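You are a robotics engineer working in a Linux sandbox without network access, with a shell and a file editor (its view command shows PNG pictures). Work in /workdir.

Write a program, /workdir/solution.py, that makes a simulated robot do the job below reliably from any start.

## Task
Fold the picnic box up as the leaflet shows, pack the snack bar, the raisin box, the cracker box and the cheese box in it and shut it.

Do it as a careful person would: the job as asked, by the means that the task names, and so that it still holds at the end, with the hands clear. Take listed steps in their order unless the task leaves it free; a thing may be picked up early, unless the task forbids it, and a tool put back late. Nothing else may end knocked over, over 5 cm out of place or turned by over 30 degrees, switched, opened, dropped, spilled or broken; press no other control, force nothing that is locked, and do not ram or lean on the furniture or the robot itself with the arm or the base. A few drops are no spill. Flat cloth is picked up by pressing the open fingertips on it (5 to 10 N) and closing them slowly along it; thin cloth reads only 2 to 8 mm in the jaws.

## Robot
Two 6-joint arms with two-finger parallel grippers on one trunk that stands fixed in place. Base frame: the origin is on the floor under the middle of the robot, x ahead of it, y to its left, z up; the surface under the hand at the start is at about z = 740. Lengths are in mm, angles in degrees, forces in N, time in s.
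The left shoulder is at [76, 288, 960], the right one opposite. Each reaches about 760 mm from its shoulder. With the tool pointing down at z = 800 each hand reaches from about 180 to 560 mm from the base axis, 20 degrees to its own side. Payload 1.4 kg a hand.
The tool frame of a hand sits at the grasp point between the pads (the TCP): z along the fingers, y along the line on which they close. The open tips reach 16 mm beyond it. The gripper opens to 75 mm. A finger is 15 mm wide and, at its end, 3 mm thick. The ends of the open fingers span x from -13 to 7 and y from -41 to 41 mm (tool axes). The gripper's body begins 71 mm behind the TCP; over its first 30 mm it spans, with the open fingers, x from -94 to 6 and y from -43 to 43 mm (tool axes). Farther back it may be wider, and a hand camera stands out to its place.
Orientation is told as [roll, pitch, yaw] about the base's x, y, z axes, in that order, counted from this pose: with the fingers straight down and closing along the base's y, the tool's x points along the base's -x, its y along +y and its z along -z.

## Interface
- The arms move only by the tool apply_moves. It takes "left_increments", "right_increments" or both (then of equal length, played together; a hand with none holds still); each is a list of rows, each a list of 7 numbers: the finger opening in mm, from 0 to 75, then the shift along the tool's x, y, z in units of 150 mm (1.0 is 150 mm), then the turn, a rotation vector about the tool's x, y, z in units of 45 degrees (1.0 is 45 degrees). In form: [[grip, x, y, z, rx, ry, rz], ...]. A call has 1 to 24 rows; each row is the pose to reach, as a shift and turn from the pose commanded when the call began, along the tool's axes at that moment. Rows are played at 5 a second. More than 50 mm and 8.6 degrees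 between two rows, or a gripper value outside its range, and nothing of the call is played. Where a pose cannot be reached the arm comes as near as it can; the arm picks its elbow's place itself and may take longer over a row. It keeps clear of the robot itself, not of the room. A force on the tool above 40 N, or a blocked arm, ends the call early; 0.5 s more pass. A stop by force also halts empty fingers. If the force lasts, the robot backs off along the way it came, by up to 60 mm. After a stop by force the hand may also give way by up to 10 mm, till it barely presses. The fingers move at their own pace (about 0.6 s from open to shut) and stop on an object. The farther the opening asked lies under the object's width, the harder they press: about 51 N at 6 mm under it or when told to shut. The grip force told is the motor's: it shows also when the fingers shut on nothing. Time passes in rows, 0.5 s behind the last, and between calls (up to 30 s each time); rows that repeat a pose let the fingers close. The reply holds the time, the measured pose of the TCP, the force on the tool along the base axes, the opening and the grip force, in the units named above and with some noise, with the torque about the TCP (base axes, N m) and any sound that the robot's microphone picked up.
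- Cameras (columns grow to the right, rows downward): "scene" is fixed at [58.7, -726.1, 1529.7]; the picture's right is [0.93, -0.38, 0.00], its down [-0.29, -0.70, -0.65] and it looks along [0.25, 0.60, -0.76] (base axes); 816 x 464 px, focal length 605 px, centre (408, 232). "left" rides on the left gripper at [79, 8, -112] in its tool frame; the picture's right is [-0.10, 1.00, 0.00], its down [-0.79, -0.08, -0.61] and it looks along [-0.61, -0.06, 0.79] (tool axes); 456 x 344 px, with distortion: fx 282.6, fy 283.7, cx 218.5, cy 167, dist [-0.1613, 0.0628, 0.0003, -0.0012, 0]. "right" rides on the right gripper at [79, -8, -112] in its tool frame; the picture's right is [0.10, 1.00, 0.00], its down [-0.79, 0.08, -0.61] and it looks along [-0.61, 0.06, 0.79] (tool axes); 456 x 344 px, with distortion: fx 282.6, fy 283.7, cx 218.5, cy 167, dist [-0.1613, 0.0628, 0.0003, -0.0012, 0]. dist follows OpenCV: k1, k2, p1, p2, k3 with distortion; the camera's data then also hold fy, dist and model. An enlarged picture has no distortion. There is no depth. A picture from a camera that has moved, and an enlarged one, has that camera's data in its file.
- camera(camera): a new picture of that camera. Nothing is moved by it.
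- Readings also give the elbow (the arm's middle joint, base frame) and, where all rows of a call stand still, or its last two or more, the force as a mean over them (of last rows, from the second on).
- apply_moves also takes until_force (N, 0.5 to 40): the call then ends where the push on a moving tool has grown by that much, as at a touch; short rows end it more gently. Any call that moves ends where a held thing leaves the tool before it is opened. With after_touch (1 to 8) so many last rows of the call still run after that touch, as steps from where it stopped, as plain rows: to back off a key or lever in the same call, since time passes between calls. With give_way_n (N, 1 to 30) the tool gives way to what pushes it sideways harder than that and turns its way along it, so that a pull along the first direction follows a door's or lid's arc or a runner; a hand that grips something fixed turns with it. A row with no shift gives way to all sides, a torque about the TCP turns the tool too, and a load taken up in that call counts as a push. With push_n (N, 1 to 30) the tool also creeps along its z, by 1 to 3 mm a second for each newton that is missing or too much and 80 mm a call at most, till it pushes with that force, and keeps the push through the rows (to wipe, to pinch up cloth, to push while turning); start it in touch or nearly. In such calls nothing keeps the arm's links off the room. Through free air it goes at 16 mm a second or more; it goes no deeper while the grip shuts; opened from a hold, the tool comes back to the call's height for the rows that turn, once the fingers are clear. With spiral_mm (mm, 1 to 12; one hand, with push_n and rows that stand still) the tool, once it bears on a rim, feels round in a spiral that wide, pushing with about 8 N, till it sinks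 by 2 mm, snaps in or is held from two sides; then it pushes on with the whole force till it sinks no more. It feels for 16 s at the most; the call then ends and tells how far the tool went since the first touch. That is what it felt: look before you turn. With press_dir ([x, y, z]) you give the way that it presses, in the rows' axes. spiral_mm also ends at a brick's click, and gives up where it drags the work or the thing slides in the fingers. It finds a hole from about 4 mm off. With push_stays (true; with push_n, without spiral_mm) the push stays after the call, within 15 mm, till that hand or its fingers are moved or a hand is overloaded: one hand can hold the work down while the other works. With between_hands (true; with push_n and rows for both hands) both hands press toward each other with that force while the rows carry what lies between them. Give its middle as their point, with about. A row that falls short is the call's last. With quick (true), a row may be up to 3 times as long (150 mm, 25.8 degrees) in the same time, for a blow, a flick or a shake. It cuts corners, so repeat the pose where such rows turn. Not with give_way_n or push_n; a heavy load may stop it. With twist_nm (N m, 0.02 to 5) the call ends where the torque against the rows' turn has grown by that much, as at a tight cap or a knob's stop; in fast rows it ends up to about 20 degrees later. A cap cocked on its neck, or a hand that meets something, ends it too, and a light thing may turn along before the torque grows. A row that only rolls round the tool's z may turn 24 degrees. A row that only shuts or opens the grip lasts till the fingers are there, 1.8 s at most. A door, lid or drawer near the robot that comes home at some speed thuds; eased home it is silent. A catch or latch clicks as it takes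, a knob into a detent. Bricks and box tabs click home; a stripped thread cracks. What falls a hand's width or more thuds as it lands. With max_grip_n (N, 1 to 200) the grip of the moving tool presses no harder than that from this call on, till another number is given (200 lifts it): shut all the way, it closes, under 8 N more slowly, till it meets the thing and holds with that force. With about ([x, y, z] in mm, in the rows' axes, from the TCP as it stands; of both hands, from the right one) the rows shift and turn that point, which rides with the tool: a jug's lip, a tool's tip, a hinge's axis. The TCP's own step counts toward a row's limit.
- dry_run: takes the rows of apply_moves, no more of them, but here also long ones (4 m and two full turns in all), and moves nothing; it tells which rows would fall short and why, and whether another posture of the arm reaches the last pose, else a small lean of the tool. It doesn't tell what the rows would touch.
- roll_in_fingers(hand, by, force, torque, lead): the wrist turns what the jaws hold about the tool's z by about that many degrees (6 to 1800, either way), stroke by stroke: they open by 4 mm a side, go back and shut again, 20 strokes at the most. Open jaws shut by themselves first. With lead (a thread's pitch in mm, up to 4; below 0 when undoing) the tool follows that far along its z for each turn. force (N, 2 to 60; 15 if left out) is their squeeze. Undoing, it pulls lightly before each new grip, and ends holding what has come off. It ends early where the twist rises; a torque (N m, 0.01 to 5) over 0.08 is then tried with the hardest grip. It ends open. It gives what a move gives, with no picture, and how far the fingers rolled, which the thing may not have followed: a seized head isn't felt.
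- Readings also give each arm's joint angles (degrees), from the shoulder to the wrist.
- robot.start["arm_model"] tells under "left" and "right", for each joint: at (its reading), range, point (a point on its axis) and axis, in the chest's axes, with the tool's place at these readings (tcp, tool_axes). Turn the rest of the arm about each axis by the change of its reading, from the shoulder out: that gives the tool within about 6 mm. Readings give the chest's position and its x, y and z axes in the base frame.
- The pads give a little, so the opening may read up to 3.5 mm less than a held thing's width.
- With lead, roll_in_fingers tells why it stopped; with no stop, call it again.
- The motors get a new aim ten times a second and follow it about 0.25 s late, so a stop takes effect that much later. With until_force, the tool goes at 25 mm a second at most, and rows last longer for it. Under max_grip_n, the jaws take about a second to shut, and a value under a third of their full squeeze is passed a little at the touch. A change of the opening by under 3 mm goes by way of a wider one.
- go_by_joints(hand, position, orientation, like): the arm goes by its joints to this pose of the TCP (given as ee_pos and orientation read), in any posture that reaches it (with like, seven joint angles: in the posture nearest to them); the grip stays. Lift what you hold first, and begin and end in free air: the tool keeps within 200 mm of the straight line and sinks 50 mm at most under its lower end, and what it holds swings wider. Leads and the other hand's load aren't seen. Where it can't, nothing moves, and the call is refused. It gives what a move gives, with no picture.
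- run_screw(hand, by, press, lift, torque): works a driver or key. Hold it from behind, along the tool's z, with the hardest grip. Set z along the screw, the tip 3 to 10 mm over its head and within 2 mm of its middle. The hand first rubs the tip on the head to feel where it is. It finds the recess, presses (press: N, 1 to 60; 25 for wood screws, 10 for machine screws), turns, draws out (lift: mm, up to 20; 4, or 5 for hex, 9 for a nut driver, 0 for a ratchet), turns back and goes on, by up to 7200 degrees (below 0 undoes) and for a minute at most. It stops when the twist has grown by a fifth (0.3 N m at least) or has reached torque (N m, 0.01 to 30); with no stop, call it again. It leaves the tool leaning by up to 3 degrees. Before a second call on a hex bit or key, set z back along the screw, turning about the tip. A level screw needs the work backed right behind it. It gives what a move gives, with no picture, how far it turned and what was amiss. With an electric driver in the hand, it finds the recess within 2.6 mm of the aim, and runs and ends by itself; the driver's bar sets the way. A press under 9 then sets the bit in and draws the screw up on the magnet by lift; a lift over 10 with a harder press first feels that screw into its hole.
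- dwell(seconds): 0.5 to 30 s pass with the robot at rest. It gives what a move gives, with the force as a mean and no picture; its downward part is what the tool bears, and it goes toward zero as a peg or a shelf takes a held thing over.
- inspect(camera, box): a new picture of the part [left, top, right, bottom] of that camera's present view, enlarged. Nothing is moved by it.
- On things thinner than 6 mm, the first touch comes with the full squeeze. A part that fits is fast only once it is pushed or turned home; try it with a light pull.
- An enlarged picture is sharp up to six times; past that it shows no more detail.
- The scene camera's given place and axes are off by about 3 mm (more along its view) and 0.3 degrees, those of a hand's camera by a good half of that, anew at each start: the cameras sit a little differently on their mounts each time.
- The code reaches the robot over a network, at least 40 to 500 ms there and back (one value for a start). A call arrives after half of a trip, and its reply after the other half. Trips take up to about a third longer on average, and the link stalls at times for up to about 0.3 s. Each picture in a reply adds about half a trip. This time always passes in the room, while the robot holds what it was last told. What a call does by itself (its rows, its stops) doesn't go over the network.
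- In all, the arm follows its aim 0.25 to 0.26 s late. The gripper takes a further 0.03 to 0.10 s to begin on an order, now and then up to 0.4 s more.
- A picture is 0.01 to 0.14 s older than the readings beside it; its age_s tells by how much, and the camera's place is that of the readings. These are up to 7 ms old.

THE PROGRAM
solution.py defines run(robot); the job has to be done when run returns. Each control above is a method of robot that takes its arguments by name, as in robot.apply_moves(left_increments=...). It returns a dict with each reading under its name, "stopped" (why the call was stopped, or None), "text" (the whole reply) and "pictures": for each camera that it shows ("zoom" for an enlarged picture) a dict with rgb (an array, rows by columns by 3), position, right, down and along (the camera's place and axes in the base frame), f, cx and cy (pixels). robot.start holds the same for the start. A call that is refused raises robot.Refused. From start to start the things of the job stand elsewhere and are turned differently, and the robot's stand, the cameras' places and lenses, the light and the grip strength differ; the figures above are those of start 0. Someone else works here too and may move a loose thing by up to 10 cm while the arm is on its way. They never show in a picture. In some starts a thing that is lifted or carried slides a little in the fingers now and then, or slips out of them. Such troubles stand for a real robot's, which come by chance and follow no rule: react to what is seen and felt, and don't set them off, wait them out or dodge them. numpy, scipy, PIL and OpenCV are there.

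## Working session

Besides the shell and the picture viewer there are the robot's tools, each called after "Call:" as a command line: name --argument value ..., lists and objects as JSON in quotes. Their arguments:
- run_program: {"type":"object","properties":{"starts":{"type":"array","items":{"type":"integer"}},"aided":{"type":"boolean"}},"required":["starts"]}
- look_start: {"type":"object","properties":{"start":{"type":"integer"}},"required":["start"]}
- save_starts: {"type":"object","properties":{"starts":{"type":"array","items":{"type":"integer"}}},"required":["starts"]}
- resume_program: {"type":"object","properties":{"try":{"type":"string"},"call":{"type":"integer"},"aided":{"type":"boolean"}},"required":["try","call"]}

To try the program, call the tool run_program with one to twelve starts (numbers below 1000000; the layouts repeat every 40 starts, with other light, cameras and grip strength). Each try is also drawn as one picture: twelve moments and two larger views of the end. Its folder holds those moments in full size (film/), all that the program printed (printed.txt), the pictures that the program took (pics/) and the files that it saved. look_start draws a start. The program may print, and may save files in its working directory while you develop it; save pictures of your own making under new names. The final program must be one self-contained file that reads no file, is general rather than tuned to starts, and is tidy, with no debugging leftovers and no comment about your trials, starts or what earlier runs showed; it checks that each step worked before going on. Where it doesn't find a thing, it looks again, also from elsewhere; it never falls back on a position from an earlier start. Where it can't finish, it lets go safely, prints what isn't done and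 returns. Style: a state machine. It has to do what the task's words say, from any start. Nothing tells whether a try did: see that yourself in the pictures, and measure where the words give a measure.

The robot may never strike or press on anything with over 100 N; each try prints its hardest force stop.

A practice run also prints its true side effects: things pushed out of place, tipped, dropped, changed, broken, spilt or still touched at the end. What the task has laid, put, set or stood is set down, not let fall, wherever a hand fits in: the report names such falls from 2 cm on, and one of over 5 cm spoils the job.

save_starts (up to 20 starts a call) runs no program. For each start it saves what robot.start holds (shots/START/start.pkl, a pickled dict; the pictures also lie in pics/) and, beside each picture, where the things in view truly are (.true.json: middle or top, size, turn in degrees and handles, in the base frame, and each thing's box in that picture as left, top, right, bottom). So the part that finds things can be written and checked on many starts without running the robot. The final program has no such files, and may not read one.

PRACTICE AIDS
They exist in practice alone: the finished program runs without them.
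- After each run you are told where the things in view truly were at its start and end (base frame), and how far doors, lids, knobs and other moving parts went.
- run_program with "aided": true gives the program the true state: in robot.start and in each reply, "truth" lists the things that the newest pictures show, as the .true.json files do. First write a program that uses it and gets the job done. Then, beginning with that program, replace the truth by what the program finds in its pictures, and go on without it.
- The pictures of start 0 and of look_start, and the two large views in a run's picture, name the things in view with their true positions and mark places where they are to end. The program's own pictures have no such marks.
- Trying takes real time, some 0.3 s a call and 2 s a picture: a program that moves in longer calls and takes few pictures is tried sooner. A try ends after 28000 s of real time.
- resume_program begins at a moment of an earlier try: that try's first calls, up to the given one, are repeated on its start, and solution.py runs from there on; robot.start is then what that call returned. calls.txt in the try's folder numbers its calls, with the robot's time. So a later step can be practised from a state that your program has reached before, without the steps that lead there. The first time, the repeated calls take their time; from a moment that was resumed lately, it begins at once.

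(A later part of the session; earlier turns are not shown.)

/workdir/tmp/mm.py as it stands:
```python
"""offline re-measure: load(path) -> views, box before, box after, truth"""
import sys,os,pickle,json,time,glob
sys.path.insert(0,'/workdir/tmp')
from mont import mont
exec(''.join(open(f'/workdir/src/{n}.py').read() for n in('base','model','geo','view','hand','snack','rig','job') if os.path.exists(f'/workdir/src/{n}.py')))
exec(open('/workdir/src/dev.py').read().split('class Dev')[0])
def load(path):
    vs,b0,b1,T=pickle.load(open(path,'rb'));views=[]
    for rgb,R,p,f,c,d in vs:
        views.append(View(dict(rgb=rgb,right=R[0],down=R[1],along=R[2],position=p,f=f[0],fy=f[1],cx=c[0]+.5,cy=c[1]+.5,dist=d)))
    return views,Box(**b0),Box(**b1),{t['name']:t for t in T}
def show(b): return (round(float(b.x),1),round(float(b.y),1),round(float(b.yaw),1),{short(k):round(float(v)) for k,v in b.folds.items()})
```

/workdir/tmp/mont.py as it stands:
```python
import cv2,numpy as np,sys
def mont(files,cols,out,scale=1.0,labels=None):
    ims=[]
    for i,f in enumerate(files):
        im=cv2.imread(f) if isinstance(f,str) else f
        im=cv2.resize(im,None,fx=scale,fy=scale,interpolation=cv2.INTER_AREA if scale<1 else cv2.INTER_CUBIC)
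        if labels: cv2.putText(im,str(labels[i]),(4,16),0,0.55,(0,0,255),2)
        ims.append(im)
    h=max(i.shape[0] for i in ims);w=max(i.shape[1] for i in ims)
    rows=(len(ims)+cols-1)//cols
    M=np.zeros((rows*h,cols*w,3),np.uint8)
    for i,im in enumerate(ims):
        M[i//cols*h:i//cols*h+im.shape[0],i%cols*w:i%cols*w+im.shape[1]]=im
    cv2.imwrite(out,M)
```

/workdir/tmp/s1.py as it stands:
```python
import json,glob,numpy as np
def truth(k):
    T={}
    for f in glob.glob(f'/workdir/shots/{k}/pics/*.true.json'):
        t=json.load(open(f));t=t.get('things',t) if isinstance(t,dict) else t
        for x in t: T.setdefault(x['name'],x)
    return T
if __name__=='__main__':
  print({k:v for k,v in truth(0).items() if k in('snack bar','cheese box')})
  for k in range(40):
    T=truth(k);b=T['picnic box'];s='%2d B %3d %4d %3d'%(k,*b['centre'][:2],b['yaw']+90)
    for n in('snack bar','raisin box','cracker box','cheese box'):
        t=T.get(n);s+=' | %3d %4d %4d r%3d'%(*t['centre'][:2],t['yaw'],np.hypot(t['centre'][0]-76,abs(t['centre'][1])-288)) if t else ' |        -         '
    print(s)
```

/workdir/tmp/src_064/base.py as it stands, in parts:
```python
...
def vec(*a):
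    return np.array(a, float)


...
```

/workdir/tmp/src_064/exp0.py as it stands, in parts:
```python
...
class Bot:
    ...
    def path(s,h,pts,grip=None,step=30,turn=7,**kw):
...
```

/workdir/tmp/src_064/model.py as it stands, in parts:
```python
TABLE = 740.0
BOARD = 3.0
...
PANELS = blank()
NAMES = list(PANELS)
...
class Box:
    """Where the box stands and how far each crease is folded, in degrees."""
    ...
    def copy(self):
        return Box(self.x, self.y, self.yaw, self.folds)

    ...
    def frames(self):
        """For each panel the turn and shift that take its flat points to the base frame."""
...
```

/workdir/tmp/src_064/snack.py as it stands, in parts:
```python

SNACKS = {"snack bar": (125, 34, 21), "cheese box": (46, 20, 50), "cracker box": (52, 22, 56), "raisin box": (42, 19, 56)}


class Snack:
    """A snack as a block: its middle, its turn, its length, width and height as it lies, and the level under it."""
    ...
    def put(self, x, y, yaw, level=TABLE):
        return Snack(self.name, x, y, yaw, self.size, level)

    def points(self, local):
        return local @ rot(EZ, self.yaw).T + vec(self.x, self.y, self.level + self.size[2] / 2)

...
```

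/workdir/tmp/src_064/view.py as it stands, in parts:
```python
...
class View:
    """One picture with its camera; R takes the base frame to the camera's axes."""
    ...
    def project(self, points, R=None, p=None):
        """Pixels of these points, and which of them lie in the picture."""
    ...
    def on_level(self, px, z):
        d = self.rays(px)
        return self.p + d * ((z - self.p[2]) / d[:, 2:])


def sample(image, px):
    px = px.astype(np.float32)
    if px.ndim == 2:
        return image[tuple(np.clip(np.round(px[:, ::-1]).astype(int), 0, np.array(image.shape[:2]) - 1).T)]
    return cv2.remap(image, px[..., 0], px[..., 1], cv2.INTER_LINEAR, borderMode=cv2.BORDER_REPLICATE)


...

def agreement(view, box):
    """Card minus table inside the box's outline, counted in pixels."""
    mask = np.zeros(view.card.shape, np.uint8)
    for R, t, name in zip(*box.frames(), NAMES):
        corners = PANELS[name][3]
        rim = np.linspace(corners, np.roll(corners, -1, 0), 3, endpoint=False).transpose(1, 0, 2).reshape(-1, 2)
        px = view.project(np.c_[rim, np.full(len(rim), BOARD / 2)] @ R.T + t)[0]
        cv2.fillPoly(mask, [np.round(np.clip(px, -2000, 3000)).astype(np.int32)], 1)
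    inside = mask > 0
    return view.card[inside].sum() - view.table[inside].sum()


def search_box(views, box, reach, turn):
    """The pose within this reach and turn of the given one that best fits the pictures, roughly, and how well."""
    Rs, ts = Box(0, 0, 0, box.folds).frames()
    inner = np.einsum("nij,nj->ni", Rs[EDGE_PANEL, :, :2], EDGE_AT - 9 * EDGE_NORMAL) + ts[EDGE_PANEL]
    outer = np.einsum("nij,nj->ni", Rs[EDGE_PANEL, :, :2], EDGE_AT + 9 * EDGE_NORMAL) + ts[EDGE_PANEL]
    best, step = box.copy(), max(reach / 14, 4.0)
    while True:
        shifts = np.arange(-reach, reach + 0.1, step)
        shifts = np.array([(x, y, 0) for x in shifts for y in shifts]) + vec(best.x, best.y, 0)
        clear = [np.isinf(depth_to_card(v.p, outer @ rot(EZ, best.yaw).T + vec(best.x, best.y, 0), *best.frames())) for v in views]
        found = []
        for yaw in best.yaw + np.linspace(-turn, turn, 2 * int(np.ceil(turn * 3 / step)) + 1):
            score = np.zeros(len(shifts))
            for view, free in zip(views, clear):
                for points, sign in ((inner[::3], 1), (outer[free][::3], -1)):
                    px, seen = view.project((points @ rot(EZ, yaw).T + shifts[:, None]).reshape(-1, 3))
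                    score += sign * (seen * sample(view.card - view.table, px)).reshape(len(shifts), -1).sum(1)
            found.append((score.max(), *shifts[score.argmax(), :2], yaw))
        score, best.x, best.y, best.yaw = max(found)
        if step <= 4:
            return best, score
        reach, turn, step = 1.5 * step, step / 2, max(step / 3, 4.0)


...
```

View /workdir/tmp/m1.png

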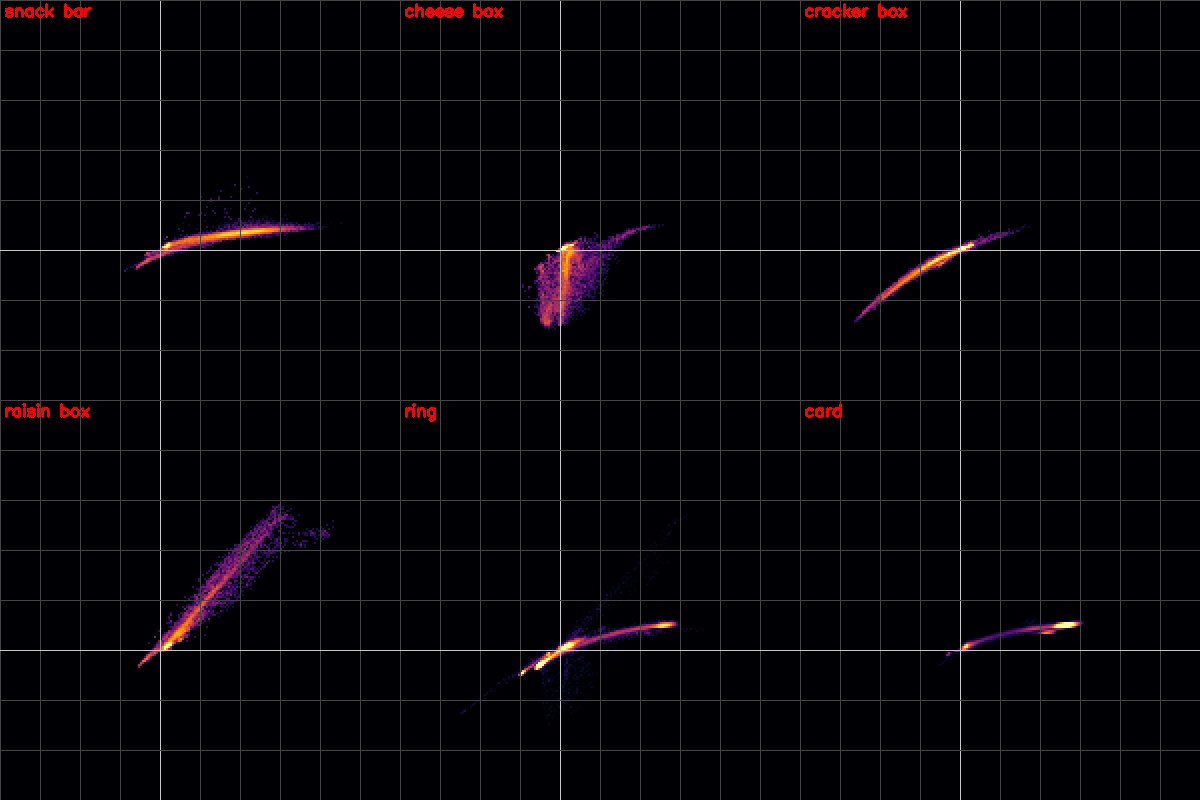

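```bash
cd /workdir; python3 - <<'E'
import sys;sys.path.insert(0,'tmp')
from s1 import truth
for k in range(0,40,4):
    T=truth(k);b=T['picnic box'];l=T.get('leaflet');print(k,b['centre'],b['yaw']+90,{a:v for a,v in l.items() if a not in('name','box')} if l else None)
print(set(n for k in range(40) for n in truth(k) if not n.startswith('picnic box')))
E
```

```text
0 [345.0, -52.0, 741.0] 2.0 None
4 [355.0, -108.0, 741.0] 20.0 None
8 [326.0, 52.0, 741.0] 18.0 None
12 [373.0, -22.0, 741.0] -16.0 None
16 [441.0, -29.0, 741.0] 7.0 None
20 [372.0, 29.0, 741.0] 34.0 None
24 [321.0, -41.0, 741.0] 31.0 None
28 [284.0, 28.0, 741.0] 9.0 None
32 [318.0, -54.0, 741.0] 29.0 None
36 [418.0, 38.0, 741.0] -3.0 None
{'raisin box', 'cheese box', 'snack bar', 'cracker box'}
```

```bash
cd /workdir; cat > tmp/lf.py <<'E'
exec(open('/workdir/tmp/mm.py').read())
from s1 import truth
for k,o,P in((12,(694,394),((855,675),(970,566),(758,573),(910,464))),(20,(0,788),((365,915),(512,977),(397,805),(573,871))),(3,(0,394),((426,578),(512,670),(481,488),(588,562)))):
    S=pickle.load(open(f'/workdir/shots/{k}/start.pkl','rb'));v=View(S['pictures']['scene']);px=(np.array(P)-o)/.85
    f=v.on_level(px[:2],740);print(k,truth(k)['picnic box']['centre'],f.round(),np.linalg.norm(f[0]-f[1]).round())
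    for z in(980,1000,1020): t=v.on_level(px[2:],z);print('   ',z,t.round().tolist(),np.linalg.norm(t[0]-t[1]).round())
E
python3 tmp/lf.py
```

```text
12 [373.0, -22.0, 741.0] [[ 863.  223.  740.]
 [ 751. -165.  740.]] 403.0
    980 [[1032.0, 172.0, 980.0], [918.0, -242.0, 980.0]] 430.0
    1000 [[1011.0, 183.0, 1000.0], [900.0, -220.0, 1000.0]] 418.0
    1020 [[990.0, 193.0, 1020.0], [883.0, -197.0, 1020.0]] 405.0
20 [372.0, 29.0, 741.0] [[ 777.  103.  740.]
 [ 813. -319.  740.]] 424.0
    980 [[947.0, 125.0, 980.0], [981.0, -303.0, 980.0]] 429.0
    1000 [[928.0, 117.0, 1000.0], [961.0, -300.0, 1000.0]] 418.0
    1020 [[909.0, 109.0, 1020.0], [941.0, -297.0, 1020.0]] 407.0
3 [419.0, -28.0, 741.0] [[ 818.  181.  740.]
 [ 852. -232.  740.]] 414.0
    980 [[986.0, 230.0, 980.0], [1025.0, -186.0, 980.0]] 417.0
    1000 [[962.0, 192.0, 1000.0], [1000.0, -211.0, 1000.0]] 405.0
    1020 [[938.0, 155.0, 1020.0], [974.0, -235.0, 1020.0]] 392.0
```

```bash
cd /workdir; cat >> src/snack.py <<'E'

    def corners(self, grow=0.0):
        """The corners of its hull; the bar's wrapper is flat at both ends, and a carton's edges are blunt."""
        cuts = ((13, 0, 0), (0, 1, 9)) if self.name == "snack bar" else ((2, 0, 0), (0, 2, 0), (0, 0, 2))
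        signs = np.array([(x, y, z) for x in (-1, 1) for y in (-1, 1) for z in (-1, 1)])
        return self.points(np.vstack([signs * (self.size / 2 - cut + grow) for cut in cuts]))


def own_colour(view, name):
    if name == "raisin box":
        return (view.green < -0.48) & (view.warm > 0.4) & (view.green + 0.5 * view.warm < -0.05)
    if name == "cheese box":
        return (view.green > 0.24) & (view.green + view.warm > 0.24)
    if name == "cracker box":
        return (view.warm < -0.66) & (view.light > 25)
    return (view.warm > 0.55) & (view.green > -0.33) & (view.green < 0)


def hull_mask(view, points, shape, origin=0.0, scale=1.0):
    mask = np.zeros(shape, np.uint8)
    px = (view.project(points)[0] - origin + 0.5) * scale - 0.5
    cv2.fillConvexPoly(mask, cv2.convexHull(np.round(np.clip(px, -2000, 3000) * 8).astype(np.int32)), 1, shift=3)
    return mask


def snack_evidence(view, name, box):
    """Which pixels have the snack's colour, and for each pixel how much speaks for its showing the snack."""
    covered = cv2.dilate(box_mask(view, box), np.ones((9, 9), np.uint8)) > 0
    own = own_colour(view, name) & ~(covered & (name == "snack bar"))
    plain = np.median(view.light[view.table > 0]) if view.table.any() else 90.0
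    table = (view.table > 0) & (view.light < 1.35 * plain)
    evidence = np.where(view.light > 0.7 * plain, 0.5, 0.1).astype(np.float32)
    evidence[table] = -1
    evidence[view.card > 0] = 0.3
    evidence[(view.card > 0) & covered] = -0.6
    for other in SNACKS:
        if other not in (name, "snack bar"):
            evidence[own_colour(view, other)] = -1
    evidence[own] = 1
    return own, evidence


def match_snack(views, evidence, snack, sizes, yaws, reach, step):
    """Of these sizes and turns, and the places within reach, the snack that covers most evidence."""
    steps = np.arange(-reach, reach + 0.1, step)
    shifts = np.array([(x, y, 0) for x in steps for y in steps])
    centre, crops, found = snack.points(np.zeros((1, 3))), [], []
    for view, image in zip(views, evidence):
        middle = view.project(centre)[0][0]
        scale = np.linalg.norm(centre - view.p) / view.f[0] / max(step / 2, 0.6)
        moved = (view.project(centre + shifts)[0] - middle) * scale
        half, margin = int(0.8 * np.linalg.norm(snack.size) / max(step / 2, 0.6)), min(int(np.abs(moved).max()) + 2, 80)
        origin = middle - (half + margin) / scale
        warp = np.c_[np.eye(2) * scale, -origin * scale]
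        crops.append((cv2.warpAffine(image, warp, (2 * (half + margin) + 1,) * 2), middle - half / scale, scale, moved + margin, half))
    for size in sizes:
        for yaw in yaws:
            trial, score = Snack(snack.name, snack.x, snack.y, yaw, size, snack.level), 0
            for view, (crop, origin, scale, moved, half) in zip(views, crops):
                mask = hull_mask(view, trial.corners(), (2 * half + 1,) * 2, origin + 0.5 - 0.5 / scale, scale)
                score = score + sample(cv2.matchTemplate(crop, mask.astype(np.float32), cv2.TM_CCORR), moved[None])[0]
            found.append((score.max(), trial.put(*(centre[0] + shifts[score.argmax()])[:2], yaw, snack.level)))
    return max(found, key=lambda pair: pair[0])[1]


def snack_quality(view, own, evidence, snack):
    """How well a picture bears a snack out, from 0 to 1."""
    inside, near, around = (hull_mask(view, snack.corners(grow), own.shape) > 0 for grow in (-1.5, 4, 12))
    ring = around & ~near
    if not view.project(snack.corners(-3))[1].all() or inside.sum() < 30 or own[inside].mean() < (0.4 if snack.name == "snack bar" else 0.07):
        return 0.0
    return min(1 - 2 * (evidence[inside] < 0).mean() - (evidence[inside] == np.float32(0.1)).mean() / 2, 0.3 + (evidence[ring] < 0).mean() - 3 * own[ring].mean())


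def find_snack(views, name, box, near=None):
    """The snack as it best fits the pictures, or None; with near, only close to that one."""
    seen, places, found = [snack_evidence(view, name, box) for view in views], [], []
    for view, (own, _) in zip(views, seen):
        stats, centres = cv2.connectedComponentsWithStats(cv2.morphologyEx(own.astype(np.uint8), cv2.MORPH_CLOSE, np.ones((7, 7), np.uint8)))[2:]
        for area, place in zip(stats[1:, 4], view.on_level(centres, TABLE + 0.65 * SNACKS[name][2])[1:]):
            area = area * (np.linalg.norm(place - view.p) / view.f[0]) ** 2
            if (place - view.p) @ view.R[2] > 0 and 120 < place[0] < 860 and abs(place[1]) < 680 and (1500 if name == "snack bar" else 150) < area < 12000:
                places.append((area, *place[:2]))
    if near:
        places = [place for place in places if np.hypot(place[1] - near.x, place[2] - near.y) < 150]
    length, width, height = SNACKS[name]
    sizes = [(length, width, height)] + [(height, length, width)] * (name != "snack bar")
    while places and len(found) < 5:
        snack = Snack(name, *max(places)[1:], 0)
        places = [place for place in places if np.hypot(place[1] - snack.x, place[2] - snack.y) > 35]
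        shown = [i for i, view in enumerate(views) if view.project(snack.points(np.zeros((1, 3))))[1][0]]
        if not shown:
            continue
        showing, evidence = [views[i] for i in shown], [seen[i][1] for i in shown]
        fits = []
        for size in sizes:
            fit = match_snack(showing, evidence, snack, [size], np.arange(0, 180, 12.0), 36, 4)
            for turn, reach, step in ((16, 6, 2), (5, 3, 1)):
                fit = match_snack(showing, evidence, fit, [size], fit.yaw + np.linspace(-turn, turn, 9), reach, step)
            fits.append((sum(image[hull_mask(view, fit.corners(), image.shape) > 0].sum() for view, image in zip(showing, evidence)), fit))
        snack = fits[-1][1] if fits[-1][0] > 1.06 * fits[0][0] else fits[0][1]
        found.append((max(snack_quality(views[i], *seen[i], snack) for i in shown), snack))
    quality, snack = max(found, key=lambda pair: pair[0], default=(0, None))
    return snack if quality > 0.55 else None
E
python3 - <<'E'
s=open('/workdir/src/view.py').read()
a=s.index('def agreement'); b=s.index('def search_box')
s=s[:a]+'''def box_mask(view, box):
    """The pixels that the box covers."""
    mask = np.zeros(view.card.shape, np.uint8)
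    for R, t, name in zip(*box.frames(), NAMES):
        corners = PANELS[name][3]
        rim = np.linspace(corners, np.roll(corners, -1, 0), 3, endpoint=False).transpose(1, 0, 2).reshape(-1, 2)
        px = view.project(np.c_[rim, np.full(len(rim), BOARD / 2)] @ R.T + t)[0]
        cv2.fillPoly(mask, [np.round(np.clip(px, -2000, 3000)).astype(np.int32)], 1)
    return mask


def agreement(view, box):
    """Card minus table inside the box's outline, counted in pixels."""
    inside = box_mask(view, box) > 0
    return view.card[inside].sum() - view.table[inside].sum()


'''+s[b:]
open('/workdir/src/view.py','w').write(s)
E
cat > tmp/sv2.py <<'E'
exec(open('/workdir/tmp/mm.py').read())
from s1 import truth
ims=[];lab=[];errs=[]
for k in range(40):
    S=pickle.load(open(f'/workdir/shots/{k}/start.pkl','rb'));T=truth(k);v=View(S['pictures']['scene']);b=T['picnic box'];B=Box(*b['centre'][:2],b['yaw']+90);out=[];t0=time.time()
    for n in SNACKS:
        s=find_snack([v],n,B);t=T.get(n)
        if s is None: out.append('%5s -'%n[:5]+' '*14);bad=t is not None
        elif t is None: out.append('%5s ? %d %d'%(n[:5],s.x,s.y));bad=False
        else:
            e=(s.x-t['centre'][0],s.y-t['centre'][1],(s.yaw-t['yaw']+90)%180-90);out.append('%5s %4.0f %4.0f %4.0f %s'%(n[:5],*e,'L' if s.size[2]!=SNACKS[n][2] else ' '));bad=np.hypot(*e[:2])>12 or abs(e[2])>15;errs.append(e)
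        if bad:
            c=v.project(vec(*t['centre'])[None])[0][0].astype(int);im=v.rgb[:,:,::-1].copy()
            if s: cv2.polylines(im,[cv2.convexHull(np.round(v.project(s.corners())[0]).astype(np.int32))],1,(0,0,255))
            im=cv2.copyMakeBorder(im,300,300,300,300,0);ims.append(cv2.resize(im[c[1]+260:c[1]+340,c[0]+260:c[0]+340],(130,130)));lab.append(f'{k}{n[:3]}')
    if len(sys.argv)>1: print(k,'|'.join(out),'%.1f'%(time.time()-t0))
print(len(errs),np.median(np.abs(errs),0),np.percentile(np.abs(errs),90,axis=0),len(ims))
mont(ims,10,'/workdir/tmp/m1.png',1,lab)
E
python3 tmp/sv2.py v | tail -22
```

```text
19 snack -              |chees   20   21  -85 L|crack -              |raisi   21   53   -3   0.4
20 snack   -5   -2    1  |chees   -4   -1   -1  |crack -              |raisi -               0.3
21 snack    3   -6    1  |chees    6   -1   81  |crack -              |raisi -               0.4
22 snack   -3   -9    0  |chees    1   -3    1  |crack -              |raisi   -2   -5   -4   0.4
23 snack   -5    9    1  |chees   -1    2   13  |crack -              |raisi   -4    7   -6   0.5
24 snack    0   -4    1  |chees   -2   -5    2  |crack -              |raisi -               0.4
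25 snack -              |chees   -1   -7    7  |crack -              |raisi -               0.3
26 snack    1    1    2  |chees   19   22  -79 L|crack -              |raisi    2    2    7   0.4
27 snack    6   -0    0  |chees -              |crack -              |raisi    7   -2    2   0.3
28 snack -              |chees    1   -2    7  |crack -              |raisi    3   -2    1   0.5
29 snack   -6    2   -1  |chees -              |crack -              |raisi -               0.4
30 snack -              |chees    1    2    8  |crack -              |raisi    6    9    2   0.3
31 snack -              |chees   -1   -4   -8  |crack -              |raisi    1   -1    2   0.5
32 snack -              |chees    0   -8   -4  |crack -              |raisi -               0.4
33 snack -              |chees    6   -2   -4  |crack    5   -4    5  |raisi   10    7    8   0.5
34 snack  -12    4    0  |chees   -7    3   -8  |crack -              |raisi  -10    5    2   0.5
35 snack  -10  -14   -2  |chees   -3   -1   -2  |crack -              |raisi    0   -0    2   0.4
36 snack  -10    2   -0  |chees   -4   -2   -3  |crack -              |raisi -               0.4
37 snack   -1    4    1  |chees -              |crack -              |raisi -               0.3
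38 snack   -0    5    1  |chees -              |crack -              |raisi    2    2    2   0.3
39 snack   -3   -2   -2  |chees -              |crack -              |raisi   -4    3   -2   0.5
92 [3.15350185 3.28942276 2.5       ] [ 9.96098335 13.23868393 15.925     ] 82
```

View /workdir/tmp/m1.png

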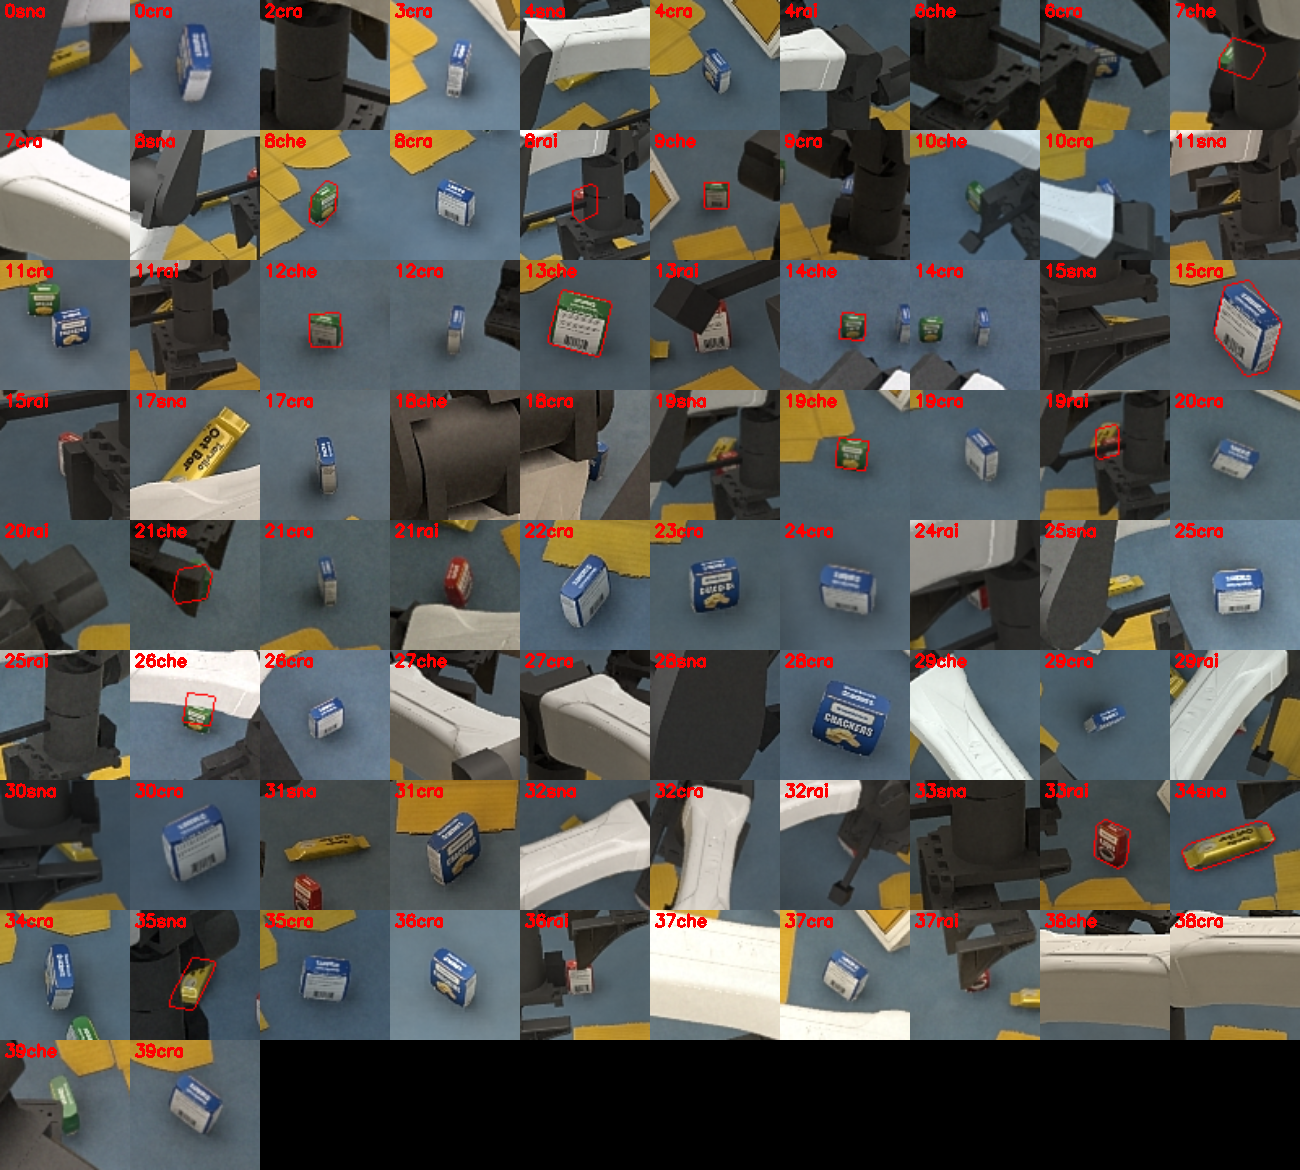

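```bash
cd /workdir; python3 - <<'E'
s=open('/workdir/src/snack.py').read()
a=s.index('def own_colour'); b=s.index('def hull_mask')
s=s[:a]+'''def colours(view):
    """Which pixels have the colour of each snack, which that of the bare table, and which are bright."""
    px, seen = view.project(np.array([(x, y, TABLE) for x in range(200, 760, 16) for y in range(-600, 600, 16)]))
    px = px[seen & (sample(view.table, px) > 0)]
    warm, light = (np.median(sample(image, px)) if len(px) > 10 else plain for image, plain in ((view.warm, -0.25), (view.light, 90)))
    return {"raisin box": (view.green < -0.48) & (view.warm > 0.4) & (view.green + 0.5 * view.warm < -0.05),
            "cheese box": (view.green > 0.24) & (view.green + view.warm > 0.24),
            "cracker box": (view.warm < warm - 0.24) & (view.light > 22),
            "snack bar": (view.warm > 0.55) & (view.green > -0.38) & (view.green < 0),
            "table": (view.table > 0) & (np.abs(view.warm - warm) < 0.14) & (view.light < 1.3 * light),
            "bright": view.light > 0.75 * light}


'''+s[b:]
a=s.index('    own = own_colour'); b=s.index('    evidence[own] = 1')
s=s[:a]+'''    kinds = colours(view)
    own = kinds[name] & ~(covered & (name == "snack bar"))
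    evidence = np.where(kinds["bright"], 0.5, UNKNOWN).astype(np.float32)
    evidence[view.card > 0] = 0.3
    evidence[(view.card > 0) & covered] = -0.6
    evidence[kinds["table"] | kinds["raisin box"] | kinds["cheese box"] | kinds["cracker box"]] = -1
'''+s[b:]
s=s.replace('(evidence[inside] == np.float32(0.1)).mean() / 2','(evidence[inside] == UNKNOWN).mean() * 0.6')
s=s.replace('"raisin box": (42, 19, 56)}\n','"raisin box": (42, 19, 56)}\nUNKNOWN = 0.125\n')
s=s.replace('< (0.4 if snack.name == "snack bar" else 0.07)','< (0.4 if snack.name == "snack bar" else 0.06)')
open('/workdir/src/snack.py','w').write(s)
E
python3 tmp/sv2.py
```

```text
111 [2.7032244 3.1876768 3.       ] [ 9.48929961 10.67289012 11.75      ] 63
```

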